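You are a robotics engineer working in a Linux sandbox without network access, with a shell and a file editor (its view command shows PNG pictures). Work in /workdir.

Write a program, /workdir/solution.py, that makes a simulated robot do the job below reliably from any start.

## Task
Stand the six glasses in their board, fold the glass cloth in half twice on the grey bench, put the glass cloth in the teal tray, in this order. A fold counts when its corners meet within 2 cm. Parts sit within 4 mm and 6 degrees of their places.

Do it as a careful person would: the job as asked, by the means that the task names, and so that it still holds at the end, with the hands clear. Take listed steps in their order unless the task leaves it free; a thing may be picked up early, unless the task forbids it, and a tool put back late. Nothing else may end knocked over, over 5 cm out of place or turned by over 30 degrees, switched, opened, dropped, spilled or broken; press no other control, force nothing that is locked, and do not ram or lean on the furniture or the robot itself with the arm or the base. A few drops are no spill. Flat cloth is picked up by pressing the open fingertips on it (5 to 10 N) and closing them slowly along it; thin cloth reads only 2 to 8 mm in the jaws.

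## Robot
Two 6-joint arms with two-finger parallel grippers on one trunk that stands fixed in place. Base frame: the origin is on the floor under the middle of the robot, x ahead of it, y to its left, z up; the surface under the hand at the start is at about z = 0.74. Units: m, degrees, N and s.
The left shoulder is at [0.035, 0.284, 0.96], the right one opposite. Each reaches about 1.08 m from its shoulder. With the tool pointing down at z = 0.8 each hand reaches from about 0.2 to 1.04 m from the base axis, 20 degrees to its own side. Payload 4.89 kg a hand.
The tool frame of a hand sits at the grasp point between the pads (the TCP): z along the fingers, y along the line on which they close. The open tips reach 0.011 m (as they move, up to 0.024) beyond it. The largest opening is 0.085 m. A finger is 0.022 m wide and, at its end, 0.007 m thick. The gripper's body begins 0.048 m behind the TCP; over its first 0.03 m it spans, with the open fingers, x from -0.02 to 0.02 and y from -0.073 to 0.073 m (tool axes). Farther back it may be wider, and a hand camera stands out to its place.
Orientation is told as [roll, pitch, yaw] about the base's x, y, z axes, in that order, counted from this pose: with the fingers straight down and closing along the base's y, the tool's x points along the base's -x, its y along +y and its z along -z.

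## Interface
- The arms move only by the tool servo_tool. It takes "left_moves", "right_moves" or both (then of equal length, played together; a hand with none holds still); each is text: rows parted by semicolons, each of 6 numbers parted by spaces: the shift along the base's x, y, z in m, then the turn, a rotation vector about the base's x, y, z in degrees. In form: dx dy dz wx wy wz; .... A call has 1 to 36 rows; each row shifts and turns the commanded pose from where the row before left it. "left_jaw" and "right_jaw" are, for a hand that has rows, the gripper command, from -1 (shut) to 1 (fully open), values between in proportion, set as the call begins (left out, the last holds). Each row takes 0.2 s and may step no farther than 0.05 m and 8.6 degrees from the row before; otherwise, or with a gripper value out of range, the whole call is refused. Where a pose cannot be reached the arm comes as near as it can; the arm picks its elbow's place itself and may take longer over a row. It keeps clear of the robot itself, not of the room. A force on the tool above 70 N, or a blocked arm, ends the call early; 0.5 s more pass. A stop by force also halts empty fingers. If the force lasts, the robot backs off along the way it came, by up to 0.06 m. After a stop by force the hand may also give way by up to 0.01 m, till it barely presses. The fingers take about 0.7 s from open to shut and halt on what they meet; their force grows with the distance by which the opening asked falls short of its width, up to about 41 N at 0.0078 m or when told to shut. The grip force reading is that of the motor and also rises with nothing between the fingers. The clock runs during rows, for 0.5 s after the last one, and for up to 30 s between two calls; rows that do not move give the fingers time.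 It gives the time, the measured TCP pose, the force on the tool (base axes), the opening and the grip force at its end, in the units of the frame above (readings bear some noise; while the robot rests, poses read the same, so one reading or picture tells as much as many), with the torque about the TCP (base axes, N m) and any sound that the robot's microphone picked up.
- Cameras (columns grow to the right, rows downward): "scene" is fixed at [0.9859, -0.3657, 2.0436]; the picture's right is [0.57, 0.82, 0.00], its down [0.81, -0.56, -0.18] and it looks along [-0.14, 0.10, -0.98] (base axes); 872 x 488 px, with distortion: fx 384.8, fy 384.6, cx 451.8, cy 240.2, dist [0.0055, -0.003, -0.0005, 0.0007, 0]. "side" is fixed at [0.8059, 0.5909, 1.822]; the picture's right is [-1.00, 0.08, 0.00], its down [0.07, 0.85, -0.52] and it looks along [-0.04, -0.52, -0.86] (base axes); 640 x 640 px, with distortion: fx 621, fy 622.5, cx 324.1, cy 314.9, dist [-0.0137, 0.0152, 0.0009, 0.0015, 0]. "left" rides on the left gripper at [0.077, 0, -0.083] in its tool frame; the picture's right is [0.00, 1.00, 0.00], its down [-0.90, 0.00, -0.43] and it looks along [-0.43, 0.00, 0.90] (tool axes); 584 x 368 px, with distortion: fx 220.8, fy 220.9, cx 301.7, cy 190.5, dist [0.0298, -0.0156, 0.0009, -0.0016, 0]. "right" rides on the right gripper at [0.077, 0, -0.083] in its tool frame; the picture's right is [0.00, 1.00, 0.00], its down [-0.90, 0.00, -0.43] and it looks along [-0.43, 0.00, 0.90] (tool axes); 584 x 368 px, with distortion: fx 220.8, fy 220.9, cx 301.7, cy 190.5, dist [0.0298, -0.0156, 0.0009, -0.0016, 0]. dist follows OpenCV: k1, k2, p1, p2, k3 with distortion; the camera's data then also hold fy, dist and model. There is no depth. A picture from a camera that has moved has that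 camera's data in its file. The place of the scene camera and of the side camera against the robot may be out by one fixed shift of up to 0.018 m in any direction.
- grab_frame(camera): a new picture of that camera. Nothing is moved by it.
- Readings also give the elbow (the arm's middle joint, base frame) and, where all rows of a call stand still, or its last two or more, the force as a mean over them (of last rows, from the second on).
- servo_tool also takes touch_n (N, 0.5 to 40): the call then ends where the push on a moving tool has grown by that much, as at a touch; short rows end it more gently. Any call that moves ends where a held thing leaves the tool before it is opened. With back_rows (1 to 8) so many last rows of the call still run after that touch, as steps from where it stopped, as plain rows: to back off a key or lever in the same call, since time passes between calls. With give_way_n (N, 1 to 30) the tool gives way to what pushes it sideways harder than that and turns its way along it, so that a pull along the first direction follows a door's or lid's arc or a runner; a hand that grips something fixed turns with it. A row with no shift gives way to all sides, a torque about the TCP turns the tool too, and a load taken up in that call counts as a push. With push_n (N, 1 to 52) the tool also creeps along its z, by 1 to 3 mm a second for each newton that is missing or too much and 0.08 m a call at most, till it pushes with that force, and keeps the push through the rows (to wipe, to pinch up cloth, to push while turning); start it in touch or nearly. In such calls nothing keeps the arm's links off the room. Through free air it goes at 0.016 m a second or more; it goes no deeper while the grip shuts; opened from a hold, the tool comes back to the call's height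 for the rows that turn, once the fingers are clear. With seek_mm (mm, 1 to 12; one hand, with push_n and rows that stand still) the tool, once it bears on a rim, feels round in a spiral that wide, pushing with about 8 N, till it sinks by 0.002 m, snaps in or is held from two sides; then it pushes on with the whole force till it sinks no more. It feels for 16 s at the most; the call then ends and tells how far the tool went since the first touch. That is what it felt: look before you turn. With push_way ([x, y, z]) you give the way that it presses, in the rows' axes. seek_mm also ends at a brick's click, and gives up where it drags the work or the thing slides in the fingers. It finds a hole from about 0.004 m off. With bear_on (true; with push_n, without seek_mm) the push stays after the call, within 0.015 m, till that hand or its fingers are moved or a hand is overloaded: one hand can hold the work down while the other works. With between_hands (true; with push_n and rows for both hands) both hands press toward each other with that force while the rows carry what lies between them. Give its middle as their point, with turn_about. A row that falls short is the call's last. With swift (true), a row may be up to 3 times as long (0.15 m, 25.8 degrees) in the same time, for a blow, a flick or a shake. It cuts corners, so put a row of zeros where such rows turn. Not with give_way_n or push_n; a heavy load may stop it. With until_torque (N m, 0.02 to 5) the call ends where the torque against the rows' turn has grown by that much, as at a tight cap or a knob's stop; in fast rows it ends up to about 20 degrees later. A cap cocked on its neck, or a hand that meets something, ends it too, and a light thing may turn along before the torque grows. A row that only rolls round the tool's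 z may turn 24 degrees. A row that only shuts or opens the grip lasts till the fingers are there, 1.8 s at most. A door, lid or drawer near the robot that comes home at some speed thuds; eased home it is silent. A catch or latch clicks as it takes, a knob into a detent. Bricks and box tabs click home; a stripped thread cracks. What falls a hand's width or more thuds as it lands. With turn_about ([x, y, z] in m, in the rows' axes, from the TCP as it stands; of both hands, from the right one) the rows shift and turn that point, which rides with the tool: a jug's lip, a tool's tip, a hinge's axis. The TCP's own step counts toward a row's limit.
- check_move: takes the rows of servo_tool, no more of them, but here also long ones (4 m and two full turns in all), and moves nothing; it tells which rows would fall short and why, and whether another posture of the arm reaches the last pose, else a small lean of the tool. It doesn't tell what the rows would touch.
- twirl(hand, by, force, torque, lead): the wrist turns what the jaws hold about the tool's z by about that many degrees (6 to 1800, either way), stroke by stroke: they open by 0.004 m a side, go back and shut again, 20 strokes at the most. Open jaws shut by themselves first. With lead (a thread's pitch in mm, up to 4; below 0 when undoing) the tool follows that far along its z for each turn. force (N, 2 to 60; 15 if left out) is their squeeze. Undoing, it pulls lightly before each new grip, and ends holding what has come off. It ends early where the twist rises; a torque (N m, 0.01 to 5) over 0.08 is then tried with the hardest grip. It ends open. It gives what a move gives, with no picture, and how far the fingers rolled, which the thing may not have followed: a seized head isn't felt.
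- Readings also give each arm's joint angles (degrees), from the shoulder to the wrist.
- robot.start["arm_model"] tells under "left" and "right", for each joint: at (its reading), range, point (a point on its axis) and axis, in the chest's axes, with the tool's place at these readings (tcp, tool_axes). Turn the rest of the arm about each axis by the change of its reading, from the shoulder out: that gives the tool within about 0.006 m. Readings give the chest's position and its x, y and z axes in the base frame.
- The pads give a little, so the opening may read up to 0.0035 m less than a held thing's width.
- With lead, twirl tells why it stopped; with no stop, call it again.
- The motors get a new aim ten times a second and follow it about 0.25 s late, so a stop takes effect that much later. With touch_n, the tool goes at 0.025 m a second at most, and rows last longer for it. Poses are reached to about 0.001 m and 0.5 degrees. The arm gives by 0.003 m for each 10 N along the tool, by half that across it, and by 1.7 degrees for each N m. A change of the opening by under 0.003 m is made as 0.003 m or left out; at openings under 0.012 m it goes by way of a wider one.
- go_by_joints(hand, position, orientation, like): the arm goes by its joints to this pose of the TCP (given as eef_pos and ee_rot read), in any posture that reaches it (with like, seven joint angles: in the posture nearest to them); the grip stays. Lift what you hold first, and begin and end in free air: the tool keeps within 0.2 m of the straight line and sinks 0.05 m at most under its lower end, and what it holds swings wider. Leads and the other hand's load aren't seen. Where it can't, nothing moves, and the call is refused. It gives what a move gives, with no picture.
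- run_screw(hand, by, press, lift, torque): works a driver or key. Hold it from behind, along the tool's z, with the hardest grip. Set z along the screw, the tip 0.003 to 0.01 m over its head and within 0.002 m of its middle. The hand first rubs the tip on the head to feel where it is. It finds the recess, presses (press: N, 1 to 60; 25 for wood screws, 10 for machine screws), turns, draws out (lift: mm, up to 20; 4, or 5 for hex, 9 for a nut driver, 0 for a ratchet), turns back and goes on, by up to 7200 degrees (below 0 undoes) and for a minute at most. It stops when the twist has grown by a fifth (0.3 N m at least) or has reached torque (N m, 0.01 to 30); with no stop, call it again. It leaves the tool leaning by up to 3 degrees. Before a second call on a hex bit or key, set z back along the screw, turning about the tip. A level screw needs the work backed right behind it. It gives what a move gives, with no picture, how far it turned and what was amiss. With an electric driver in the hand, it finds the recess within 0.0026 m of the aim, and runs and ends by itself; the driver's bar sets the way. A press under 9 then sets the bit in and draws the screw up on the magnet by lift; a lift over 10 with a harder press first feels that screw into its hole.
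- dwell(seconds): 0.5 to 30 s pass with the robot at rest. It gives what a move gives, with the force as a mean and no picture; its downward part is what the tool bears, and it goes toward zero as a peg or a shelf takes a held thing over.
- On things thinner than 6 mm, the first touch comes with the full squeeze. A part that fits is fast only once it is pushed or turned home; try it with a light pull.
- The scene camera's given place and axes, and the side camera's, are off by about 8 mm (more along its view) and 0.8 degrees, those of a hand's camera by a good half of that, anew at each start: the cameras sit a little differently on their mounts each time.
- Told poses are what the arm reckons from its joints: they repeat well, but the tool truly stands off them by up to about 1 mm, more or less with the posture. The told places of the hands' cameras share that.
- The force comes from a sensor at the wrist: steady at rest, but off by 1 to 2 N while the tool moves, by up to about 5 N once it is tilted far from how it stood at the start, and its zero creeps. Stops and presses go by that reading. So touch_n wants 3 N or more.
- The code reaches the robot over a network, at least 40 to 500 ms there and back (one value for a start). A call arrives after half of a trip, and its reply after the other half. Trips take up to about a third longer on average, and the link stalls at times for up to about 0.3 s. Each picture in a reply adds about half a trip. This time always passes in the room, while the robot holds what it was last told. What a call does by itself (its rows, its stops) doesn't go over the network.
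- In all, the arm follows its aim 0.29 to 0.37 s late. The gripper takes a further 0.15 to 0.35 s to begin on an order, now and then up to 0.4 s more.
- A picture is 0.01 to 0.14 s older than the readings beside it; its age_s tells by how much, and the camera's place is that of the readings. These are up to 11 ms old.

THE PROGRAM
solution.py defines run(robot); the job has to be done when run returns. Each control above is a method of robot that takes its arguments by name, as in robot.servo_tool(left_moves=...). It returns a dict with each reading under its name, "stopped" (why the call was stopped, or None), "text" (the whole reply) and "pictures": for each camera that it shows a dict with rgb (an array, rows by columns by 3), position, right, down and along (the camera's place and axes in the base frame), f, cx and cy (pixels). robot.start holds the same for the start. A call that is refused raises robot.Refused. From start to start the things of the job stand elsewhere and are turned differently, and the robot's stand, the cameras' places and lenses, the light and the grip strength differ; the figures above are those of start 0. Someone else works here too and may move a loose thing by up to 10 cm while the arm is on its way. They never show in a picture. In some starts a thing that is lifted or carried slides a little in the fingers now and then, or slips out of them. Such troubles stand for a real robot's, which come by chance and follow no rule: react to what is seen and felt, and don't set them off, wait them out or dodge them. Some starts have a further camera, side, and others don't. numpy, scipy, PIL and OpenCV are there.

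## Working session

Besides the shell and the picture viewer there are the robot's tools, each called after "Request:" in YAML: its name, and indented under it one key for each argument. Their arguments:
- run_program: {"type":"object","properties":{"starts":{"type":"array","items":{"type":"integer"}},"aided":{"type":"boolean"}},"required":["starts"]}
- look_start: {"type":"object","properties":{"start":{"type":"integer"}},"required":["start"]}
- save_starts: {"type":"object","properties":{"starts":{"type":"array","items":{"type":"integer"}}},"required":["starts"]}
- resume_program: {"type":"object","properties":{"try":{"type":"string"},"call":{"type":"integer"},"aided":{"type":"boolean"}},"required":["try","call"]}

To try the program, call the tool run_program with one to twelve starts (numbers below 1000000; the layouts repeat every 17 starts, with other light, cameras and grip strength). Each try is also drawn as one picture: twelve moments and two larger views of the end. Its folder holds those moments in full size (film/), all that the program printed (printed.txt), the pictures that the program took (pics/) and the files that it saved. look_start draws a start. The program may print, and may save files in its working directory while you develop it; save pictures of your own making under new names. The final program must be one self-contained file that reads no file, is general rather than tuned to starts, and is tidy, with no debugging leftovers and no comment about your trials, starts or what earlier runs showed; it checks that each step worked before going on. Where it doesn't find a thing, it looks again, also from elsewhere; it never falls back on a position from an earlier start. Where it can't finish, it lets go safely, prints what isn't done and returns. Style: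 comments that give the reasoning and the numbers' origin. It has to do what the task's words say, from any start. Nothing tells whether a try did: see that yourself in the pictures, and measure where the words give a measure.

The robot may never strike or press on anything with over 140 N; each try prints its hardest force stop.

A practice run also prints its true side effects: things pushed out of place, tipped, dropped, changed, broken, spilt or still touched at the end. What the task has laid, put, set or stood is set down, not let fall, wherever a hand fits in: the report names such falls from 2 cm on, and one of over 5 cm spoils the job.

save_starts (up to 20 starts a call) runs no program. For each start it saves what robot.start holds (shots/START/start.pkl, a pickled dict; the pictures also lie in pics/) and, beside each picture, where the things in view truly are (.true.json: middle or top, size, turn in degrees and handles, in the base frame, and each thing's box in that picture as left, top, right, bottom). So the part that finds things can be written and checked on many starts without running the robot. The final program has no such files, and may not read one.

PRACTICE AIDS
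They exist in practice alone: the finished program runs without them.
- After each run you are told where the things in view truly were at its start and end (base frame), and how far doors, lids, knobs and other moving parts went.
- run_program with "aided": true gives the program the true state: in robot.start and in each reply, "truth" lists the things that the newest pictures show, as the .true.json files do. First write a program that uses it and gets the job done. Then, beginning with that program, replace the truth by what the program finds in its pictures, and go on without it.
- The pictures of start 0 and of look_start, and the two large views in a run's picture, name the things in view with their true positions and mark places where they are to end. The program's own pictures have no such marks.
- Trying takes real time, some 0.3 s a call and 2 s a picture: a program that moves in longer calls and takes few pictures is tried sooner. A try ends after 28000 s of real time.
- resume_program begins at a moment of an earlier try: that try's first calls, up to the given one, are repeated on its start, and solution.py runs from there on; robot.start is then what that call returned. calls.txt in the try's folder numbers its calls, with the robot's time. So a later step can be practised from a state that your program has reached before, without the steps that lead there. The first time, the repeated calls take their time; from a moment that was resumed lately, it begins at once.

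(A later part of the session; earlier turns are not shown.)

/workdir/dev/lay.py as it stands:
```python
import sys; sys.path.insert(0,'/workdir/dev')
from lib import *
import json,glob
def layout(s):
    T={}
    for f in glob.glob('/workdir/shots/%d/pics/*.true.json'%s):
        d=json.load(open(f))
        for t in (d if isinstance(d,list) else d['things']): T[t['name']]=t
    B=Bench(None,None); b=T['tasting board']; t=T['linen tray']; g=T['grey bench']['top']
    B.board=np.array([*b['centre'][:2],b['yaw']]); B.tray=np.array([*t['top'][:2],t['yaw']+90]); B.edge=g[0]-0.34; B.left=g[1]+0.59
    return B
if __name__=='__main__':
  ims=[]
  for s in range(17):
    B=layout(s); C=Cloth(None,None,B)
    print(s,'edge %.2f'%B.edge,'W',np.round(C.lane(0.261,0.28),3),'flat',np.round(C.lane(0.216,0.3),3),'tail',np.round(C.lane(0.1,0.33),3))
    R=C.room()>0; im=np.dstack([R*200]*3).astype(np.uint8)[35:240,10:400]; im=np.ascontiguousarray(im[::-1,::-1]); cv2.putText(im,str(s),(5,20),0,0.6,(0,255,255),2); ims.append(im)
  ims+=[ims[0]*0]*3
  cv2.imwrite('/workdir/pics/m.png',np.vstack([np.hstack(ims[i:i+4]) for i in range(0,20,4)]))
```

```bash
cd /workdir; cat dev/cdev.py dev/aid.py dev/quiet.py dev/x.py dev/cl.sh dev/cl.py dev/build.sh; cat dev/state.py | head -20; cat dev/mkstate.py; ls runs | tail -15; ls runs/064_start90
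```

```text
def spread_of(C): return 1000*max(norm(C[i]-C[j]) for i in range(4) for j in range(i))
def _dev(self,tag,cam='scene',line=None,centre=None):
    r=self.arms.robot
    if tag not in ('found','partly','line','centre'): r.grab_frame(camera=cam)
    c=r.T['glass cloth']; C=np.array(c['own_corners']); extra={k:v for k,v in c.items() if k not in('name','centre','corners','own_corners','lies_open','top_z','box')}
    if spread_of(C)<80:
        D=np.round((C-C.mean(0))*1000).astype(int); txt='x%s y%s z%s 3D %.0f 2D %.0f at %s'%(D[:,0],D[:,1],D[:,2],spread_of(C),spread_of(C[:,:2]),C.mean(0).round(3))
    elif norm(C[0]-C[3])<0.05 or norm(C[0]-C[1])<0.05:
        k=[(0,3),(1,2)] if norm(C[0]-C[3])<0.05 else [(0,1),(3,2)]
        txt='gaps '+' '.join(str(np.round(1000*(C[a]-C[b])*np.sign(C[a,2]-C[b,2]+1e-9)).astype(int))+'@'+str(C[a,:2]) for a,b in k)
    else: txt=str(C.tolist())
    if line is not None:
        near=C[np.argsort(C[:,0])[:2],:2]; near=near[np.argsort(-near[:,1])]; a=unit(near[0]-near[1]); d=-across(a)
        txt='err across/along '+' '.join(str(np.round(1000*np.array([(p-n)@d-SHORT/2,abs((p-n)@a)-0.03]),1)) for p,n in zip(line,near))
    if centre is not None:
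        k=np.argsort(C[:,1]); a=unit(C[k[2:],:2].mean(0)-C[k[:2],:2].mean(0)); txt='err along %.1f across %.1f'%(1000*(centre-C[:,:2].mean(0))@a,1000*(centre-C[:,:2].mean(0))@-across(a)-73.5)
    print('[%d t=%.0f real=%.0f] %s'%(r.n,r.t,time.time()-r.t0,tag),txt,'open',c['lies_open'],'top',c['top_z'],extra or '')
Cloth.dev=_dev
def setup(robot):
    """survey, or the state of the run that is resumed"""
    robot=Spy(robot); A=Arms(robot); E=Eyes(A); B=Bench(A,E)
    if robot.t<1: B.survey(); print(B.edge,B.left,robot.t); return robot,A,E,B,False
    robot.grab_frame(camera='scene'); t=robot.T['linen tray']['top']
    s=min(STATE.values(),key=lambda s:norm(np.array(s['tray'][:2])-t[:2]))
    E.mount={h:np.array(m) for h,m in s['mount'].items()}; E.grey={h:np.array(m,np.float32) for h,m in s['grey'].items()}
    B.board,B.tray,B.edge,B.left=np.array(s['board']),np.array(s['tray']),s['edge'],s['left']
    return robot,A,E,B,True
def _true(self,cam='scene'):
    r=self.arms.robot; r.grab_frame(camera=cam); return np.array(r.T['glass cloth']['own_corners'])
def _before(self,poses): self._c0=np.array(self.arms.robot.T['glass cloth']['own_corners'])
def _after(self,poses,opening,on_line):
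    A=self.arms; txt=''
    if on_line: c=_true(self)
    for h,p in poses.items():
        txt+=' %s %.1f mm %.1f N'%(h,1000*A.width(h),A.force(h)[2])
        if on_line:
            n=across(heading(p[5])); o=(c[:,:2]-A.measured(h)[:2])@n; m=(c-self._c0)[:,:2]@n
            k=np.argsort(np.linalg.norm(c[:,:2]-p[:2],axis=1))[:2] if opening<0.044 else np.arange(4)
            k=sorted(k,key=lambda i:(o[i]>0,c[i,2]))
            txt+=' true %s moved %s'%(np.round(1000*o[k]).astype(int),np.round(1000*m[k]).astype(int))
    print('  pinch w%.0f'%(1000*opening)+txt)
def _close(self):
    r=self.arms.robot; C=np.array(r.T['glass cloth']['own_corners']); self.eyes.look_at('right',C.mean(0),0.17,None); print('  close',r.n)
Cloth.dev_before,Cloth.dev_after,Cloth.dev_close=_before,_after,_close
_find=Cloth.find
def _bounded(self):
    r=self.arms.robot; self.t0=getattr(self,'t0',r.t); s=_find(self)
    if r.t-self.t0>BOUND+150*self.folds: raise Trouble('out of dev time')
    return s
Cloth.find=_bounded
BOUND=600

import time, json, pickle
np.set_printoptions(precision=4,suppress=True,linewidth=200)
class Spy:
    """dev only: passes calls on, keeps the truth, logs"""
    def __init__(s,r):
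        s.r=r; s.start=r.start; s.Refused=r.Refused; s.T={}; s.last=[]; s.note(r.start); s.t0=time.time(); s.n=0; s.t=r.start.get('t') or 0
    def note(s,o):
        if o.get('truth'):
            s.last=o['truth']
            for t in o['truth']: s.T[t['name']]=t
    def __getattr__(s,n):
        f=getattr(s.r,n)
        def g(**k):
            o=f(**k); s.note(o); s.n+=1; s.t=o.get('t') or s.t
            if o.get('stopped') and 'as much as was asked' not in o['stopped']: print('   [%d t=%.1f]'%(s.n,s.t),'STOP',o['stopped'][:90])
            snd=[l[:140] for l in o.get('text','').split('\n') if 'sound' in l or 'heard' in l or 'short' in l or 'could not' in l]
            if snd: print('   [%d]'%s.n,snd)
            return o
        return g
    def things(s,name): return [t for t in s.last if t['name']==name]
_look=Eyes.look
def _logged(self,hand):
    v=_look(self,hand); r=self.arms.robot
    with open('looks.jsonl','a') as f: f.write(json.dumps(dict(n=r.n,t=r.t,hand=hand,tool=v.tool.tolist(),opening=v.opening,mount=list(self.mount[hand]),grey=self.grey[hand].tolist(),truth=r.last))+'\n')
    return v
Eyes.look=_logged

_print=print
def print(*a,**k):
    with open('log.txt','a') as f: _print(*a,**k,file=f)
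    if a and str(a[0]).startswith(('done','TROUBLE','!','Stopped','Not done','Could')): _print(*a,**k)
_sa=Glasses.stand_all
def _sa2(self): _sa(self); print('GLASSES',self.arms.robot.n)
Glasses.stand_all=_sa2
_run=run
def run(robot):
    r=Spy(robot); _run(r); print('done',r.n,r.t)
#!/bin/bash
# compact cloth log
for d in "$@"; do echo "== $d"; f=$(ls -d /workdir/runs/$d | head -1)/log.txt; (grep -q GLASSES $f && sed -n '/GLASSES/,$p' $f || cat $f) | grep -vE "${X:-GLASSES|done|TROUBLE}" | awk '/span/{l=$0;next} {if(l){print l;l=""} print}' | python3 -c "
import sys,re
for l in sys.stdin:
    l=re.sub(r' real=\d+','',l.rstrip()); l=re.sub(r'(?<![\d.])(-?[01]\.\d+)(?![\d.]* ?(N|mm|cm2|come))',lambda m:'%d'%round(1000*float(m.group(1))),l) if not re.search('pull|err|moved|flaps',l) else l
    l=re.sub(r'(\d\.\d)\d{4,}',r'\1',l); l=re.sub(r'\s+',' ',l).replace(', ',',').replace('[ ','[')
    print(l[:${W:-150}])"; done

def tip(w): return float(np.interp(w,[0,0.02,0.043,0.066,0.085],[0.0240,0.0236,0.0217,0.017,0.011]))
def corners(robot,cam='side',tag=''):
    robot.grab_frame(camera=cam); c=robot.T['glass cloth']; C=np.array(c['own_corners'])
    print(tag,'[%d] t=%.0f real=%.0f'%(robot.n,robot.t,time.time()-robot.t0),C.tolist(),'open',c['lies_open'],'top',c['top_z'],{k:v for k,v in c.items() if k not in('name','centre','corners','own_corners','lies_open','top_z','box')} or '',flush=True); return C
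def near_yaw(y,ref=0,period=180): return ref+wrap(y-ref,period)
def arm_yaw(A,h,xy,direction):
    return near_yaw(bearing(direction),bearing(np.array(xy[:2])-A.linkage[h].base[:2])+8*SIDE[h],360)
def pinch_pose(A,h,xy,yaw,w,z=TOP):
    for pt in (0,-5,5,-10,10,-15,15,-20,20,-25,25,-30,30):
        p=pose(xy,z+0.005+0.011*abs(math.sin(math.radians(pt))),yaw,pt); p[:3]-=tip(w)*axes(p)[:,2]
        if A.linkage[h].reaches(p) and A.linkage[h].reaches(raised(p,0.05)): break
    return p
def pinch(A,spots,w=0.035,push=8,z=TOP):
    """spots: hand->(xy,yaw)"""
    P={h:pinch_pose(A,h,s[0],s[1],w,z) for h,s in spots.items()}
    A.go({h:[A.linkage[h].eased(pose(A.aim[h],max(A.aim[h][2],0.84),A.aim[h][5])),raised(p,0.07),raised(p,0.02),raised(p,-0.002)] for h,p in P.items()},opening={h:w for h in P})
    for k in range(3):
        A.go({h:A.aim[h] for h in P},wait=4,push_n=push)
        if min(A.force(h)[2] for h in P)>0.7*push: break
    A.grip({h:0 for h in P},wait=1,push_n=push); print('  shut',[(h,'%.4f %.1f %.4f'%(A.measured(h)[2],A.force(h)[2],A.width(h))) for h in P],A.reading['t'])
def halve(robot,A,spots,depth,O,u,w=0.035,slide=0.03,push=8,z=TOP,z0=TOP,tag='',turn=0):
    pinch(A,spots,w,push,z0); corners(robot,list(spots)[0],tag+' pinched')
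    mid=np.mean([s[0] for s in spots.values()],0); n=across(heading(bearing(u)-turn))
    offs={h:(s[0]-mid)@n for h,s in spots.items()}
    W=lay_way(A,offs,{h:s[1]+turn for h,s in spots.items()},O,u,depth,0.005,slide,z)
    A.go({h:raised(A.aim[h],depth+0.015) for h in spots},speed=0.15,ramp=3,wait=1); corners(robot,tag=tag+' up'); robot.grab_frame(camera='scene'); print([A.width(h) for h in spots])
    if z>TOP: A.go({h:raised(A.aim[h],0.04) for h in spots})
    A.go({h:[raised(w[0],0.03*(z>TOP)),w[0]] for h,w in W.items()},speed=0.12,ramp=4,wait=2)
    A.go({h:w[1:] for h,w in W.items()},speed=0.1,ramp=2); corners(robot,tag=tag+' laid')
    let_go(A,list(spots),u,0.024); A.resync(); return corners(robot,tag=tag+' free')
class Room:
    def __init__(s,T):
        s.g=g=Grid([0.2,-0.9],[1.35,0.8],0.005)
        b=T['grey bench']; bench=g.fill(rectangle(b['top'],heading(b['yaw']),b['size'])); s.edge=b['top'][0]-0.34
        t=T['linen tray']; tray=g.fill(rectangle(t['top'],heading(t['yaw']+90),(0.30,0.23)))
        d=T['tasting board']; board=g.fill(rectangle(d['centre'],heading(d['yaw']),d['size']))
        sd=lambda f:(ndimage.distance_transform_edt(f)-ndimage.distance_transform_edt(~f))*g.cell
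        s.bench,s.tray,s.board=sd(bench),sd(~tray),sd(~board)
        s.free=np.minimum(np.minimum(s.bench,s.tray),s.board-0.02); s.loose=np.minimum(np.minimum(s.bench,s.tray+0.12),s.board-0.02)
    def plan(s,bearings,flat,loose,hands,prefer=0):
        X=np.stack(np.meshgrid(np.arange(0.48,1.0,0.01),np.arange(-0.35,0.45,0.01)),-1).reshape(-1,2); best=[]
        for b in bearings:
            u=heading(b); F=np.array([u,across(u)])
            m1=s.g.read(s.free,X[:,None]+flat@F,-1).min(1); m2=s.g.read(s.loose,X[:,None]+loose@F,-1).min(1); m=np.minimum(m1,m2)
            c=sum(np.maximum(0,np.linalg.norm(X+np.array(st)@F-[0.06,0.42*SIDE[h]],axis=1)-lim) for h,st,lim in hands)
            sc=np.minimum(m,0.03)+0.1*np.minimum(m,0.08)-c-0.0001*abs(wrap(b-prefer))-0.005*abs(X[:,1]); k=sc.argmax(); best.append((sc[k],X[k],u,m1[k],m2[k],c[k]))
        r=max(best,key=lambda b:b[0]); print('  plan',r[1],round(bearing(r[2])),'margins %.3f %.3f reach %.3f'%r[3:]); return r[1],r[2]
def patch(s0,s1,t0,t1): return box_points((s0,s1),(t0,t1),(0,0),0.03)[::2,:2]
def by_tip(A,h,xy,z,yaw):
    p=A.linkage[h].eased(pose(xy,z+0.024,yaw)); p[:3]=at(xy,z)-0.024*axes(p)[:,2]; return p
def lay_way(A,offs,yaws,O,u,L,h_end,slide,z=TOP):
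    t=np.linspace(0,1,16)**2; x=t*(L-h_end+0.012); c=slide*(1.35*(1-np.exp(-x/0.022))-0.35*t-1); pts=list(zip(x-0.012+c,L+0.012-x))
    return {h:[by_tip(A,h,O+offs[h]*across(u)+d*u,z+hh,yaws[h]) for d,hh in pts] for h in offs}
def stretch(A,lim,f=1.5):
    u=unit(A.aim['left'][:3]-A.aim['right'][:3]); u6=np.r_[u,0,0,0]; A.go({h:A.aim[h] for h in HANDS},wait=3); f0=(A.force('right')-A.force('left'))@u/2; log=[]
    span=lambda:norm(sum(SIDE[h]*(A.aim[h][:3]+0.024*axes(A.aim[h])[:,2]) for h in HANDS)); d=span()
    while d<lim:
        A.go({'left':A.aim['left']+0.004*u6,'right':A.aim['right']-0.004*u6},wait=2,ramp=0)
        t=(A.force('right')-A.force('left'))@u/2-f0; d=span(); log.append('%.3f:%.1f'%(d,t))
        if t>f: break
    print('  stretch',log); return d-max(t,0)*0.002
def handlook(robot,A,h,target,yaw,dist=0.25):
    A.go({h:A.linkage[h].eased(look_pose(target,dist,yaw))},opening={h:OPEN}); robot.grab_frame(camera=h)
def up_to(A,W,z,speed=0.2):
    A.go({h:[raised(A.aim[h],0.08),A.linkage[h].eased(pose((A.aim[h]+w[0])/2,z,(A.aim[h][5]+w[0][5])/2)),w[0]] for h,w in W.items()},speed=speed,ramp=5,wait=2)
def let_go(A,hands,u,w=0.03):
    A.grip({h:w for h in hands},wait=2)
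    A.go({h:[A.aim[h]+np.r_[0.025*u,0.008,0,0,0],A.aim[h]+np.r_[0.04*u,0.09,0,0,0]] for h in hands},speed=0.12)
def to_flaps(robot,A,room):
    C=corners(robot,'scene','heap'); m=np.array(robot.T['glass cloth']['centre'])
    u=unit((m-C[3])[:2]); y=near_yaw(bearing(u))
    pinch(A,{'right':(C[3,:2]+0.02*u,y)})
    O,u=room.plan(range(-130,-60,10),patch(-0.03,0.12,-0.07,0.07),patch(-0.16,0.30,-0.08,0.08),[('left',(0,0),0.8),('right',(-0.12,0),0.88),('right',(0.45,0),0.85)],-90)
    W=lay_way(A,{'right':0},{'right':90},O,u,0.50,0.2,0.12); up_to(A,W,1.25); corners(robot,tag='hang')
    A.go({h:w[1:] for h,w in W.items()},speed=0.15,ramp=3); C=corners(robot,tag='tail')
    u=unit(A.aim['right'][:2]-C[1,:2]); y=near_yaw(bearing(u),-50)
    handlook(robot,A,'left',C[1],y); pinch(A,{'left':(C[1,:2]+0.02*u,y)})
    O,u=room.plan(range(150,215,10),patch(-0.02,0.08,-0.12,0.12),np.vstack([patch(-0.06,0.1,-0.13,0.13),patch(0.2,0.28,-0.25,0.25)]),[(h,(s,-SIDE[h]*t),l) for h in HANDS for s,t,l in((-0.06,0.24,0.9),(0,-0.09,0.9))],180)
    n=-across(u); yw={'left':bearing(-n),'right':bearing(n)}
    W=lay_way(A,{h:-SIDE[h]*0.23 for h in HANDS},yw,O,u,0.24,0.02,0.04); up_to(A,W,1.03); corners(robot,tag='diag')
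    A.go({h:w[1:] for h,w in W.items()},speed=0.13,ramp=3); C=corners(robot,tag='flaps'); return u
def to_flat(robot,A,room,u,keep,k,width,depth):
    free=OTHER[keep]
    let_go(A,[free],unit(A.aim[free][:2]-A.aim[keep][:2])); C=corners(robot,tag='freed'); assert C[:,2].min()>0.735
    y=near_yaw(bearing(u),0); handlook(robot,A,free,C[k],y); A.resync([free])
    b=unit(unit(C[1,:2]-C[k,:2])+unit(C[3,:2]-C[k,:2])); pinch(A,{free:(C[k,:2]+0.02*b,near_yaw(bearing(b),-45*SIDE[free]))})
    O,u=room.plan(range(135,230,5),patch(0,depth-0.02,-width/2,width/2),patch(-0.05,depth,-width/2,width/2),[(h,(-0.05,-SIDE[h]*width/2),0.92) for h in HANDS],180)
    n=-across(u); yw={'left':bearing(-n)+45,'right':bearing(n)-45}
    W=lay_way(A,{h:-SIDE[h]*(width/2-0.035) for h in HANDS},yw,O,u,depth-0.015,0.005,0.05); up_to(A,W,TOP+depth)
    d=stretch(A,width+0.01); corners(robot,tag='edge')
    W=lay_way(A,{h:-SIDE[h]*(d/2-0.004) for h in HANDS},yw,O,u,depth-0.015,0.005,0.05)
    A.go({h:w[1:] for h,w in W.items()},speed=0.13,ramp=3); C=corners(robot,tag='laid')
    let_go(A,HANDS,u); A.go({h:pose((0.45,0.33*SIDE[h]),1.0,-40*SIDE[h]) for h in HANDS}); corners(robot,tag='flat')
    robot.grab_frame(camera='left'); robot.grab_frame(camera='right'); robot.grab_frame(camera='scene')
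def brief(robot,tag,cam='side'):
    robot.grab_frame(camera=cam); c=robot.T['glass cloth']; C=np.array(c['own_corners']); D=np.round((C-C.mean(0))*1000).astype(int)
    print('%-10s [%d] x%s y%s z%s max %.0f top %.3f'%(tag,robot.n,D[:,0],D[:,1],D[:,2],1000*max(norm(C[i]-C[j]) for i in range(4) for j in range(i)),c['top_z']),C.mean(0).round(3),flush=True); return C
def rolled(p,u,a):
    t=p[:3]+0.024*axes(p)[:,2]; q=leaned(p,-u,a); q[:3]=t-0.024*axes(q)[:,2]; return q
def turn_over(robot,A,h,S,E,yaw,w=0.03,margin=0.007,roll=35):
    """S, E: points on the two end edges"""
    u=unit(E-S); g=S+(margin+w/2)*u; pinch(A,{h:(g,yaw)},w); brief(robot,'pinched',h)
    e=E-(margin+w)*u; W=[]
    for t in np.linspace(0,1,13)[1:]:
        W.append(rolled(by_tip(A,h,g+(e-g)*(0.5-0.5*math.cos(math.pi*t)+t)/2,TOP+0.010*t+0.11*math.sin(math.pi*t),yaw),u,roll*t))
    A.go({h:W[:6]},speed=0.13,ramp=2); brief(robot,'mid'); A.go({h:W[6:]},speed=0.1,ramp=2); brief(robot,'over',h)
    p=A.aim[h].copy(); A.go({h:raised(p,0.006)},opening={h:0.022},wait=3); brief(robot,'open',h)
    A.go({h:[p+np.r_[0.05*u,0.004,0,0,0],p+np.r_[0.08*u,0.05,0,0,0]]},speed=0.08); A.resync([h]); return brief(robot,'swept')
def tip_pose(xy,z,yaw,pitch,w=0.0):
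    p=pose(xy,z,yaw,pitch); p[:3]-=tip(w)*axes(p)[:,2]; return p
def pinch2(A,spots,w=0.035,push=8,z=TOP):
    """spots: hand->(xy,yaw,pitch)"""
    P={h:tip_pose(s[0],z+0.005+0.011*abs(math.sin(math.radians(s[2]))),s[1],s[2],w) for h,s in spots.items()}
    back=lambda p,d:p-np.r_[d*axes(p)[:,2],0,0,0]
    A.go({h:[back(p,0.15),back(p,0.03),raised(p,-0.002)] for h,p in P.items()},opening={h:w for h in P})
    print('  at',[(h,(A.measured(h)-P[h]).round(3).tolist()) for h in P])
    for k in range(3):
        A.go({h:A.aim[h] for h in P},wait=4,push_n=push,push_way=[0,0,-1])
        if min(A.force(h)[2] for h in P)>0.7*push: break
    A.grip({h:0 for h in P},wait=1,push_n=push,push_way=[0,0,-1]); print('  shut',[(h,'%.4f %.1f %.4f'%(A.measured(h)[2],A.force(h)[2],A.width(h))) for h in P],A.reading['t'])
def lay_pts(L,h_end,slide):
    t=np.linspace(0,1,16)**2; x=t*(L-h_end+0.012); c=slide*(1.35*(1-np.exp(-x/0.022))-0.35*t-1); return list(zip(x-0.012+c,L+0.012-x))
def glide(L,h_end,s1=6,p1=0.016,s2=2,p2=0.035,clear=0.010,s3=0.85):
    """(d,z): d=0 where the hand is at first touch"""
    pen=np.array([-clear,p1,p2,L-h_end]); d=np.array([-clear*s1,p1*s1,p1*s1+(p2-p1)*s2,p1*s1+(p2-p1)*s2+(L-h_end-p2)*s3]); return list(zip(d,L-pen))
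def lay_rolled(robot,A,h,O,u,y,a,L,tag,sp=0.12,release=True,**kw):
    W=[rolled(by_tip(A,h,O+d*u,TOP+z,y),u,a) for d,z in glide(L,0.005+0.009*a/45,**kw)]
    assert all(A.linkage[h].reaches(p) for p in W)
    A.go({h:W[0]},speed=0.12,ramp=3,wait=3); brief(robot,tag+' up')
    A.go({h:W[1:]},speed=sp,ramp=1); brief(robot,tag)
    if release:
        p=A.aim[h].copy(); z=axes(p)[:,2]; A.go({h:raised(p,0.004)},opening={h:0.016},wait=3)
        A.go({h:[p-np.r_[0.04*z,0,0,0],p-np.r_[0.09*z,0,0,0]]},speed=0.1); A.resync([h]); return brief(robot,'free')
def halve2(robot,A,S,L,O,u,tag,roll=0,**kw):
    """S: hand->(xy,yaw,pitch)"""
    pinch2(A,S); corners(robot,'side',tag+' pinched')
    assert min(A.width(h) for h in HANDS)>0.001
    A.go({h:raised(A.aim[h],L+0.02) for h in HANDS},speed=0.15,ramp=3,wait=1)
    mid=np.mean([s[0] for s in S.values()],0); n=across(u); offs={h:np.sign((S[h][0]-mid)@n)*(norm(S[h][0]-mid)+0.001) for h in S}
    Y={h:near_yaw(bearing(n),S[h][1]) for h in S}
    W={h:[rolled(tip_pose(O+offs[h]*n+d*u,TOP+0.003+z,Y[h],S[h][2]),u,roll) for d,z in glide(L,0.005+0.009*roll/45,**kw)] for h in HANDS}
    print('reach',[[A.linkage[h].reaches(p) for p in W[h]] for h in HANDS])
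    A.go({h:w[0] for h,w in W.items()},speed=0.12,ramp=4,wait=2); corners(robot,'side',tag+' ready')
    A.go({h:w[1:] for h,w in W.items()},speed=0.12,ramp=1)
    let_go(A,HANDS,u,0.024); A.resync(); return corners(robot,'side',tag+' free')
def to_tray(robot,A,spot,lead,inset=0.04,w=0.035,roll=0):
    """lead: direction from the packet's body to the pinched end; spot"""
    h='right'; t=robot.T['linen tray']; c=np.array(t['top'][:2]); u=heading(near_yaw(t['yaw']+90,0)); y=near_yaw(bearing(lead)+90,0)
    pinch(A,{h:(spot,y)},w,z=TOP+0.004); brief(robot,'pinched',h); L=0.222-inset-w/2
    A.go({h:[A.aim[h]+np.r_[-0.06*lead,0.10,0,0,0],A.aim[h]+np.r_[-0.10*lead,L+0.06,0,0,0]]},speed=0.15,ramp=3,wait=1); C=brief(robot,'up')
    if np.ptp(C[:,2])>0.06: return
    y2=y+wrap(bearing(u)-bearing(lead)); side=(spot-robot.mid)@across(lead)
    pts=glide(L,0.008,s1=2.5,s2=1.3); O=c+(0.11-inset-w/2-pts[-1][0])*u+side*across(u)
    W=[rolled(by_tip(A,h,O+d*u,TOP+0.004+z+0.008*roll/45,y2),u,-roll*(k==3)) for k,(d,z) in enumerate(pts)]
    if roll: W.insert(3,rolled(by_tip(A,h,O+(pts[-1][0]-0.05)*u,TOP+0.07,y2),u,-roll))
    A.go({h:[raised(W[0],0.04),W[0]]},speed=0.15,ramp=4,wait=2); brief(robot,'ready')
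    A.go({h:W[1:]},speed=0.1,ramp=1); brief(robot,'laid')
    A.go({h:[rolled(raised(A.aim[h],0.002),u,roll)]}); brief(robot,'upright')
    A.grip({h:w+0.01},wait=3); A.go({h:raised(A.aim[h],0.08)},speed=0.08); A.resync([h]); brief(robot,'free')
    A.go({h:look_pose(at(c,0.745),0.25,near_yaw(bearing(u),0),row=-0.2)},opening={h:OPEN}); robot.grab_frame(camera=h)
#!/bin/bash
# build.sh extra.py : solution.py = library parts + extra
cd /workdir; cat src/[0-8]*.py "$@" > solution.py; python3 -m py_compile solution.py
STATE={'053_start75': {'mount': {'left': [-0.0011944778058311472, 0.0007126022885780995, 0.008701411327086817, -0.016291579657629306, 0.007239867635644319, -0.005527426781421264], 'right': [-0.0032649203800847394, 0.005991452274656448, -0.0004274453720899721, 0.0020604125851998974, 0.0063153798412929184, 0.006980955495412219]}, 'grey': {'left': [1.0305227041244507, 0.9952396154403687, 0.9743488430976868], 'right': [1.027529239654541, 0.9997507333755493, 0.9733971357345581]}, 'board': [0.876, 0.242, 19.0], 'tray': [0.7562, -0.402, -10.8896], 'edge': 0.44, 'left': 0.59}, '053_start79': {'mount': {'left': [-0.002866532265608864, -0.003285020244150701, -0.0031648910382389814, -0.001585191175007209, -0.009017699657135874, -0.007169468997287686], 'right': [-0.0006059713806547113, 0.006002153133847448, -0.014020351444799406, 0.003031357723707744, 0.008020845035372306, -0.004352743111806077]}, 'grey': {'left': [1.0271053314208984, 0.980568528175354, 0.9930151700973511], 'right': [1.0313092470169067, 0.9750504493713379, 0.9956347942352295]}, 'board': [0.918, 0.196, 166.0], 'tray': [0.7495, -0.3974, -8.7266], 'edge': 0.54, 'left': 0.59}, '053_start81': {'mount': {'left': [-0.0005010082726110969, 0.0006441622522862449, 0.0004953197409358421, 0.0010853021978478648, 0.0036383213792843083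, -0.004497528391611292], 'right': [-0.0045549000189809815, 0.003630984265375399, -0.005855175212082041, 0.0022416600098031083, 0.00933855119087014, 0.003945180561216475]}, 'grey': {'left': [1.0319347381591797, 0.9882078170776367, 0.9800602197647095], 'right': [1.0034388303756714, 0.9931145906448364, 1.0043346881866455]}, 'board': [0.737, 0.31, -180.0], 'tray': [0.7742, -0.4027, -11.477], 'edge': 0.44, 'left': 0.59}, '053_start76': {'mount': {'left': [-0.0005872046680704657, 0.00034602366263499304, 0.003116631733902282, -0.0019634442343277997, -0.004770168311044086, -0.0012430765628268592], 'right': [0.00272190045614156, 0.004017208259957628, -0.00836556230187637, -0.007330444309586474, 0.0003465189376177087, -0.002653345242095883]}, 'grey': {'left': [0.943379282951355, 0.9994106292724609, 1.0583667755126953], 'right': [0.9803304672241211, 1.000298261642456, 1.021125316619873]}, 'board': [1.088, 0.204, 81.0], 'tray': [0.8179, -0.3458, -1.2791], 'edge': 0.5900000000000001, 'left': 0.5399999999999999}}
"""collects the survey's results of earlier runs, for resumed runs"""
import glob,json,re,os,sys
sys.path.insert(0,'/workdir/dev')
from lay import layout
S={}
for run in sys.argv[1:]:
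    d='/workdir/runs/'+run; J=[json.loads(l) for l in open(d+'/looks.jsonl')]; L=open(d+'/log.txt').read()
    cal={m[0]:[float(x) for x in m[1].split()] for m in re.findall(r'calibrated (\w+) \[([^\]]*)\]',L)}
    B=layout(int(run.split('start')[1])%17)
    S[run]=dict(mount={h:[j for j in J if j['hand']==h][-1]['mount'] for h in('left','right')},grey={h:[j for j in J if j['hand']==h][-1]['grey'] for h in('left','right')},
        board=B.board.tolist(),tray=cal['right'][:3],edge=float(B.edge),left=float(B.left))
open('/workdir/dev/state.py','w').write('STATE='+repr(S)+'\n')
063_start96
063_start98
063_start99
064_start100
064_start101
064_start86
064_start88
064_start89
064_start90
064_start91
064_start93
064_start94
064_start96
064_start98
064_start99
calls.txt
film
film.png
log.txt
looks.jsonl
pics
printed.txt
solution.py
```

```bash
cd /workdir; cat dev/v2.py dev/ed.py dev/x_f2.py dev/last.py; head -c 1500 runs/064_start90/looks.jsonl
```

```text
import sys; sys.path.insert(0,'/workdir/dev')
from lib import *
import lay,builtins
def sheet(run,n,k=2):
    s=int(run.split('start')[1]); V=looks(run,only=range(n-k+1,n+1)); L=lay.layout(s%17)
    B=Bench(None,None); B.board,B.tray,B.edge,B.left=L.board,L.tray,L.edge,L.left
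    m=np.mean([v.tool[:2] for v in V],0)
    return Sheet(B,V,m),V,B
def draw(S,V,txt):
    im=np.dstack([S.grid.mosaic(V,lambda v:v.rgb[...,c],S.z)[0] for c in range(3)]); im*=220/np.percentile(im[S.mask],90); im=np.ascontiguousarray(np.clip(im,0,255).astype(np.uint8))
    for p in S.outline[::3]: cv2.circle(im,tuple(S.grid.index(p)[::-1].astype(int).tolist()),0,(0,255,0),-1)
    for miss,t in S.corners()[:5]:
        q=tuple(S.grid.index(t)[::-1].astype(int).tolist()); cv2.circle(im,q,4,(255,0,0),1); cv2.putText(im,'%.0f'%miss,q,0,0.5,(255,255,0),1)
    im=np.ascontiguousarray(im[60:400]); cv2.putText(im,txt,(5,20),0,0.7,(255,255,0),2); return im
if __name__=='__main__':
    ims=[]
    for a in sys.argv[1:]:
        r,n=a.split(':'); run=r if '_' in r else '050_start'+r
        S,V,B=sheet(run,int(n)); ims.append(draw(S,V,a)); print(a,S.middle_line() is not None,S.long_edge() is not None)
    save('a.png',tile(ims,3))
def sub(f,a,b):
    f='/workdir/'+f; s=open(f).read(); assert s.count(a)==1,(f,s.count(a),a); open(f,'w').write(s.replace(a,b))
def between(f,a,b,new):
    f='/workdir/'+f; s=open(f).read(); i=s.index(a); j=s.index(b,i) if b else len(s); open(f,'w').write(s[:i]+new+s[j:])
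def run(robot):
    robot,A,E,B,resumed=setup(robot)
    A.aim['left'][5]=nearest_turn(A.aim['left'][5],0); A.aim['right'][5]=nearest_turn(A.aim['right'][5],0)
    try:
        C=Cloth(A,E,B); C.folds=1; C.beginnings=1; c=_true(C); C.laid_at=(c[:,:2].mean(0)+(0.07,0),(0.17,0.43))
        if c[:,1].max()<B.left: C.redraw(C.find()); print('STRIP',robot.n)
        sh=C.find(); sh.misfit(LONG,SHORT/2); print('ends',sh.end(-sh.along),sh.end(sh.along),bearing(sh.deep))
        C.fold_across(sh); sh=C.find(); sh.misfit(LONG/2,SHORT/2); print('PACKET',robot.n)
        C.redraw(sh); sh=C.find(); sh.misfit(LONG/2,SHORT/2); print('REDRAWN',robot.n)
        C.lay_in_tray(sh); sh=C.find(); sh.misfit(LONG/2,SHORT/2)
    except (Trouble,Mishap) as e: print('TROUBLE',e)
    print('done',robot.n,robot.t)
"""montage of the last hand pictures of the newest run"""
import cv2,numpy as np,glob,sys,os
d=sorted(glob.glob('/workdir/runs/*'))[-1] if len(sys.argv)<3 else glob.glob('/workdir/runs/'+sys.argv[2])[0]
F=[f for f in sorted(glob.glob(d+'/pics/*.png')) if 'scene' not in f and 'side' not in f]
n=sys.argv[1]; F=F[-int(n):] if n.isdigit() else [F[int(k)] for k in n.split(',')]
print([os.path.basename(f) for f in F])
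ims=[cv2.resize(np.clip(255*(cv2.imread(f)[140:368,170:430]/255.)**0.6*1.15,0,255).astype(np.uint8),None,fx=2,fy=2,interpolation=cv2.INTER_CUBIC) for f in F]
c=min(len(ims),2 if len(ims)<=4 else 3); ims+=[ims[0]*0]*(-len(ims)%c)
cv2.imwrite('/workdir/pics/a.png',np.vstack([np.hstack(ims[i:i+c]) for i in range(0,len(ims),c)]))
{"n": 2, "t": 2.2, "hand": "left", "tool": [0.5556, 0.2808, 1.0998, 2.0999978672956248, -0.10002239287164716, -0.0018328013606776494], "opening": 0.0852, "mount": [0.0, 0.0, 0.0, 0.0, 0.0, 0.0], "grey": [0.9869667291641235, 0.9949685335159302, 1.019274353981018], "truth": [{"name": "tasting board", "centre": [0.835, 0.333, 0.75], "size": [0.196, 0.132, 0.02], "yaw": -116.0, "tilt": 0, "foot_top_z": [0.74, 0.76]}, {"name": "tasting glass", "centre": [0.576, 0.397, 0.77], "size": [0.046, 0.045, 0.06], "yaw": -102.0, "tilt": 0, "foot_top_z": [0.74, 0.8]}, {"name": "tasting glass", "centre": [0.811, 0.048, 0.77], "size": [0.046, 0.045, 0.06], "yaw": 12.0, "tilt": 0, "foot_top_z": [0.74, 0.8]}, {"name": "tasting glass", "centre": [0.544, 0.223, 0.77], "size": [0.046, 0.045, 0.06], "yaw": 3.0, "tilt": 0, "foot_top_z": [0.74, 0.8]}, {"name": "tasting glass", "centre": [0.559, 0.308, 0.77], "size": [0.046, 0.045, 0.06], "yaw": -167.0, "tilt": 0, "foot_top_z": [0.74, 0.8]}, {"name": "tasting glass", "centre": [0.663, 0.265, 0.77], "size": [0.046, 0.045, 0.06], "yaw": 31.0, "tilt": 0, "foot_top_z": [0.74, 0.8]}, {"name": "tasting glass", "centre": [0.637, 0.118, 0.77], "size": [0.046, 0.045, 0.06], "yaw": 179.0, "tilt": 0, "foot_top_z": [0.74, 0.8]}, {"name": "glass cloth", "centre": [0.748, -0.069, 0.761], "corners": [[0.603, -0.115, 0.741], [0.676, -0.177, 0.75], [0.829, -0.107, 0.747], [0.79, 0.032, 0.752]], "top_z": 0.798, "own_corners": [[0.79, 0.032, 0.752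], [0.822, -0.057, 0.742
```

```bash
cd /workdir; export X='GLASSES|done|pinch w|span|corner \[|tray \[|aim'; W=135 bash dev/cl.sh 064_start94; W=135 bash dev/cl.sh 064_start88 | head -60
```

```text
== 064_start94
[121 t=229] found [[714,-16,759],[785,-84,742],[727,-115,787],[610,-210,741]] open 260 top 794
 flat? crooked 50 depth 0..0.173 width [0. 0. 0. 162 188 219 246 268 264]
[131 t=255] tail [[581,-170,760],[707,-186,743],[876,-291,986],[778,-223,750]] open 290 top 986
 tail [580 -168] 63 length 357
[155 t=297] taut [[592,243,1078],[609,69,859],[642,-240,1099],[628,26,1052]] open 190 top 1099
 lane y -30 inside 50 room 58 slant 0
[159 t=309] drawn [[732,231,758],[540,61,741],[782,-245,777],[746,20,742]] open 420 top 777
[164 t=317] found [[739,245,756],[539,65,741],[785,-248,741],[748,30,741]] open 450 top 770
 flaps [[[0.543,0.069],[0.769,-0.25]],[[0.615,-0.027],[0.75,0.252]]] [-0.84 0.85] 0.310 181.2
[173 t=327] found [[739,245,756],[539,65,741],[785,-248,741],[748,30,741]] open 450 top 770
 flat? crooked 71 depth 0..0.233 width [0. 206 258 315 434 434 340 286 226]
 moved? gone 0.0 come 19.7 cm2
[190 t=369] tail [[782,-361,763],[916,-358,946],[687,-246,741],[588,-268,743]] open 310 top 973
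 tail [589 -266] 108 length 316
[199 t=392] found [[794,-379,741],[947,-331,762],[687,-246,741],[588,-268,742]] open 360 top 794
[210 t=425] tail [[646,-171,745],[528,-332,741],[943,-248,741],[911,-332,944]] open 440 top 969
 tail [529 -321] 97 length 370
[229 t=463] taut [[616,93,861],[578,211,1046],[576,-111,884],[614,-263,1055]] open 210 top 1084
 lane y -30 inside 50 room 56 slant 0
[233 t=474] drawn [[549,83,741],[712,198,758],[539,-118,741],[762,-272,741]] open 550 top 772
[238 t=483] found [[553,76,741],[729,196,747],[542,-141,741],[774,-272,741]] open 570 top 769
 flaps [[[0.555,0.078],[0.765,-0.288]],[[0.543,-0.138],[0.768,0.204]]] [-0.32 1. ] 0.409 98.6
 moved? gone 0.0 come 23.1 cm2
[259 t=528] taut [[603,190,817],[600,180,1058],[602,-241,1056],[604,-226,821]] open 110 top 1082
 lane y 120 inside 50 room 42 slant 0
[263 t=540] drawn [[541,337,741],[775,317,747],[774,-98,742],[550,-86,761]] open 870 top 761
[268 t=549] found [[540,338,741],[766,323,744],[778,-95,748],[551,-84,761]] open 880 top 761
 flat? crooked 3 depth 263..0.274 width [437 440 437 436 437 437 438 437 432]
 flat? crooked 3 depth 263..0.274 width [437 440 437 436 437 437 438 437 432]
[268 t=549] line err across/along [-3.1 -1.4] [-14. -14.8] open 0.88 top 0.761
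 flat? crooked 3 depth 263..0.274 width [437 440 437 436 437 437 438 437 432]
 lane y 256 inside 15 room 168 slant 0
[282 t=578] drawn gaps [1 10 0]@[501 468] [-120 -53 19]@[504 56] open 490 top 764
[287 t=587] found gaps [1 10 1]@[501 456] [-107 -62 19]@[533 40 ] open 490 top 768
 oversize [-6. -9. -14. -14. 17. 14. -9. -7. -12.] [5. 3. 6. 5. 5. 5. 5. 1. 1. 0. 2. 0. -0. -1. -6.]
!mishap there is no room to take the crease
[296 t=598] found gaps [1 10 1]@[501 456] [-107 -62 19]@[533 40 ] open 490 top 768
 oversize [-7. -10. -14. -13. 5. 5. -10. -9. -13.] [3. 2. 6. 3. 4. 5. 4. 3. 2. -0. 2. 0. 0. -1. -5.]
!mishap there is no room to take the crease
[305 t=610] found gaps [1 10 1]@[501 456] [-107 -62 19]@[533 40 ] open 490 top 768
 oversize [-7. -12. -14. -14. 3. -1. -10. -11. -14.] [1. 2. 6. 3. 5. 4. 4. 3. 2. -0. 0. -0. 0. -0. -5.]
 moved? gone 0.0 come 27.5 cm2
[311 t=623] under gaps [1 10 1]@[501 456] [-107 -62 19]@[533 40 ] open 490 top 768
 end 2.4 mm,overhang 23 [573 435 757]
[314 t=628] shut gaps [0 6 15]@[504 451] [-107 -62 19]@[533 40 ] open 480 top 771
[316 t=634] over gaps [5 -22 13]@[528 49] [-71 14 32]@[569 115] open 270 top 777
[321 t=648] found gaps [6 -22 15]@[529 51] [-114 -37 14]@[526 64] open 270 top 767
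 oversize [15. 12. 7. 4. 5. 5. 7. 7. 5.] [0. 9. 9. 8. 11. 12. 11. 9. 9. 9. 8. 8. 8. 8. 8.]
 pin ['6.5 N -2.7']
 retaken ['2.4 mm 0.8 N']
[331 t=666] retaken gaps [7 -22 15]@[528 46] [-114 -38 11]@[525 62] open 250 top 773
 lane y -50 inside 30 room 125 slant 0
[337 t=685] drawn [[462,-21,732],[550,13,743],[484,32,741],[449,-131,701]] open 300 top 765
[342 t=696] found [[462,-21,732],[550,13,743],[484,32,741],[449,-131,701]] open 310 top 764
 oversize [-83. -38. 2. 18. 28. 26. 29. 32. 32.] [40. 34. 26. 22. 16. 10. 6. 1. -5. -8. -14. -18. -23. -26. -31.]
 flat? crooked 59 depth 0..0.201 width [0. 0. 0. 0. 183 230 251 252 258]
 moved? gone 0.3 come 0.0 cm2
!mishap the cloth slipped from the fingers
Stopped: the cloth was not found on the bench
 [381] ['left hand out of reach,approached as far as the arm can: row 4 (row 4: joint 3 at its end (1 is at the shoulder); short by 7 m
== 064_start88
[121 t=218] found [[799,18,756],[896,-15,742],[862,-78,783],[759,-196,742]] open 270 top 805
 flat? crooked 55 depth 0..0.188 width [0. 0. 88 181 199 206 248 236 229]
[131 t=243] tail [[677,-61,741],[807,-147,741],[891,-168,954],[906,-186,741]] open 240 top 974
 tail [678 -63] 92 length 301
[140 t=263] found [[680,-59,741],[806,-148,741],[887,-119,776],[902,-189,741]] open 260 top 794
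[151 t=293] tail [[964,-218,943],[840,-233,753],[606,-58,741],[694,-252,741]] open 340 top 970
 tail [607 -57] 102 length 368
[172 t=332] taut [[646,-280,1053],[632,-116,866],[639,240,1058],[663,63,880]] open 160 top 1082
 lane y 40 inside 50 room 19 slant 0
[176 t=344] drawn [[781,-220,741],[580,-56,742],[778,300,743],[609,124,741]] open 570 top 761
[181 t=352] found [[799,-232,741],[577,-69,742],[784,281,745],[609,114,741]] open 580 top 764
 flaps [[[0.609,0.117],[0.799,-0.233]],[[0.576,-0.071],[0.801,0.28]]] [-0.25 0.98] 0.417 103.1
[194 t=379] taut [[638,-221,817],[643,-219,1056],[628,187,1083],[678,149,882]] open 160 top 1083
 lane y 30 inside 50 room 57 slant 0
[198 t=392] drawn [[587,-172,741],[821,-168,742],[808,224,764],[659,252,741]] open 750 top 764
[203 t=400] found [[589,-171,741],[823,-161,750],[861,250,773],[658,253,741]] open 780 top 773
 flat? crooked 16 depth 100..0.275 width [390 396 404 409 414 421 425 430 410 ]
[215 t=425] taut [[657,-235,1069],[648,-232,816],[678,192,804],[637,155,1039]] open 100 top 1081
 lane y 40 inside 50 room 53 slant 0
[219 t=437] drawn [[837,-174,748],[587,-174,741],[585,260,741],[803,226,749]] open 870 top 761
[224 t=445] found [[834,-168,761],[587,-174,741],[585,260,741],[800,230,742]] open 880 top 767
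 flat? crooked 5 depth 256..0.270 width [431 432 432 434 436 434 437 442 438]
 flat? crooked 5 depth 256..0.270 width [431 432 432 434 436 434 437 442 438]
[224 t=445] line err across/along [-3. 2.] [-3.9 -0.5] open 0.88 top 0.767
 flat? crooked 5 depth 256..0.270 width [431 432 432 434 436 434 437 442 438]
 lane y 354 inside 15 room 108 slant 0
[237 t=477] drawn gaps [-1 4 3]@[547 136] [2 3 5]@[546 570 ] open 490 top 763
[242 t=485] found gaps [-1 4 3]@[547 136] [2 4 6]@[546 569] open 500 top 751
 oversize [-8. -8. -8. -7. -5. -2. -1. -0. -1.] [4. 3. 2. 3. 1. 0. 1. 1. -0. 1. -2. -2. -0. -0. -5.]
 moved? gone 0.0 come 11.8 cm2
[248 t=498] under gaps [-1 4 3]@[547 136] [1 2 2]@[548 571] open 500 top 751
 end 2.4 mm,overhang 25 [619 533 757]
[251 t=503] shut gaps [-1 4 3]@[547 136] [2 2 2]@[557 570 ] open 490 top 778
[253 t=509] over gaps [-1 4 3]@[547 136] [44 69 28]@[594 207] open 260 top 785
[258 t=522] found gaps [-3 4 4]@[547 136] [51 47 23]@[599 186] open 260 top 776
 oversize [-2. -4. -2. -2. -2. -2. -2. -1. -0.] [3. 3. 3. 3. 3. 1. 3. 1. 3. 3. 1. 1. 3. 3. 6.]
 pin ['6.8 N -2.6']
 retaken ['2.0 mm 0.3 N']
[268 t=540] retaken gaps [-2 5 4]@[548 128] [50 52 23]@[599 183] open 250 top 776
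 lane y -50 inside 30 room 135 slant 0
[274 t=560] drawn gaps [35 2 10]@[546 8] [7 -75 2]@[497 -75] open 290 top 769
[279 t=572] found gaps [34 2 11]@[545 8] [6 -75 1]@[497 -75] open 290 top 770
 oversize [-64. -24. 3. 14. 23. 24. 25. 24. 16.] [13. 20. 19. 13. 9. 5. 2. -2. -5. -8. -11. -15. -19. -24. -29.]
 flat? crooked 53 depth 0..0.172 width [0. 0. 0. 0. 187 229 247 248 250 ]
[289 t=599] tail [[894,-83,741],[701,-194,761],[780,-133,742],[936,-119,830]] open 200 top 964
 tail [702 -206] 81 length 245
[298 t=618] found [[892,-87,741],[701,-197,761],[780,-130,746],[961,-139,745]] open 230 top 796
 moved? gone 0.0 come 7.8 cm2
[309 t=651] tail [[945,-127,742],[971,-178,937],[726,-185,741],[646,-93,743]] open 310 top 970
 tail [646 -95] 99 length 318
[330 t=690] taut [[682,-111,859],[685,-242,1044],[681,48,875],[637,218,1053]] open 170 top 1082
 lane y 40 inside 50 room 38 slant 0
[334 t=702] drawn [[589,-63,741],[802,-165,741],[598,109,741],[773,269,742]] open 530 top 768
[339 t=711] found [[589,-73,741],[805,-168,741],[597,88,741],[787,234,769]] open 540 top 769
 flaps [[[0.598,0.091],[0.799,-0.209]],[[0.588,-0.075],[0.799,0.247]]] [0.98 0.18] 0.361 101.7
[348 t=721] found [[589,-73,741],[805,-168,741],[597,88,741],[787,234,769]] open 540 top 769
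 flat? crooked 76 depth 0..0.228 width [0. 421 438 430 402 371 338 306 272]
 moved? gone 0.0 come 6.3 cm2
[364 t=751] taut [[667,-150,867],[657,-251,1050],[617,57,893],[656,204,1085]] open 180 top 1090
```

```bash
cd /workdir; cat dev/lib.py dev/lay.py | head -70
```

```text
import glob,json,pickle,os,sys
_src=''.join(open(f).read() for f in sorted(glob.glob('/workdir/src/[0-8]*.py')))
open('/tmp/allsrc.py','w').write(_src); exec(compile(_src,'/tmp/allsrc.py','exec'))
np.set_printoptions(precision=4,suppress=True,linewidth=160)
def loadpic(f):
    p=json.load(open(f[:-4]+'.json')); p['rgb']=cv2.imread(f)[...,::-1].copy(); return p
def looks(run,mount=True,only=None):
    """views of a run, as the program saw them"""
    d=glob.glob('/workdir/runs/'+run)[0]; out=[]
    F={h:[f for f in sorted(glob.glob(d+'/pics/*_%s.png'%h),key=lambda x:int(os.path.basename(x).split('_')[0])) if '/000_' not in f] for h in HANDS}
    J=[json.loads(l) for l in open(d+'/looks.jsonl')]
    for h in HANDS:
        P=np.array([json.load(open(f[:-4]+'.json'))['position'] for f in F[h]]); k=0
        for j in [j for j in J if j['hand']==h]:
            t=np.array(j['tool']); c=t[:3]+axes(t)@CAMERA
            while k<len(P)-1 and norm(P[k]-c)>0.014: k+=1
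            j['file']=F[h][k]; k=min(k+1,len(P)-1)
    for j in J:
        if only is not None and j['n'] not in only: continue
        f=j['file']
        v=View(j['hand'],loadpic(f),np.array(j['tool']),j['opening'])
        if mount: v.set_mount(np.array(j['mount']))
        v.develop(np.array(j['grey'],np.float32)); v.j=j; v.file=f; v.n=j['n']; out.append(v)
    return out
def truth(s):
    T={}; G=[]
    for c in ('scene','side','left','right'):
        for t in json.load(open(f'/workdir/shots/{s%17}/pics/000_{c}.true.json'))['things']:
            if t['name']=='tasting glass':
                if t['centre'] not in G: G.append(t['centre'])
            else: T[t['name']]=t
    T['glasses']=np.array(G); return T
def save(f,img): cv2.imwrite('/workdir/pics/'+f,np.clip(img,0,255).astype(np.uint8)[...,::-1] if img.ndim==3 else np.clip(img,0,255).astype(np.uint8))
def tile(ims,cols):
    ims=[np.dstack([i]*3) if i.ndim==2 else i for i in ims]
    H=max(i.shape[0] for i in ims); W=max(i.shape[1] for i in ims); rows=(len(ims)+cols-1)//cols
    M=np.zeros((rows*H,cols*W,3),np.float32)
    for k,i in enumerate(ims): M[k//cols*H:k//cols*H+i.shape[0],k%cols*W:k%cols*W+i.shape[1]]=i
    return M
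import sys; sys.path.insert(0,'/workdir/dev')
from lib import *
import json,glob
def layout(s):
    T={}
    for f in glob.glob('/workdir/shots/%d/pics/*.true.json'%s):
        d=json.load(open(f))
        for t in (d if isinstance(d,list) else d['things']): T[t['name']]=t
    B=Bench(None,None); b=T['tasting board']; t=T['linen tray']; g=T['grey bench']['top']
    B.board=np.array([*b['centre'][:2],b['yaw']]); B.tray=np.array([*t['top'][:2],t['yaw']+90]); B.edge=g[0]-0.34; B.left=g[1]+0.59
    return B
if __name__=='__main__':
  ims=[]
  for s in range(17):
    B=layout(s); C=Cloth(None,None,B)
    print(s,'edge %.2f'%B.edge,'W',np.round(C.lane(0.261,0.28),3),'flat',np.round(C.lane(0.216,0.3),3),'tail',np.round(C.lane(0.1,0.33),3))
    R=C.room()>0; im=np.dstack([R*200]*3).astype(np.uint8)[35:240,10:400]; im=np.ascontiguousarray(im[::-1,::-1]); cv2.putText(im,str(s),(5,20),0,0.6,(0,255,255),2); ims.append(im)
  ims+=[ims[0]*0]*3
  cv2.imwrite('/workdir/pics/m.png',np.vstack([np.hstack(ims[i:i+4]) for i in range(0,20,4)]))
```

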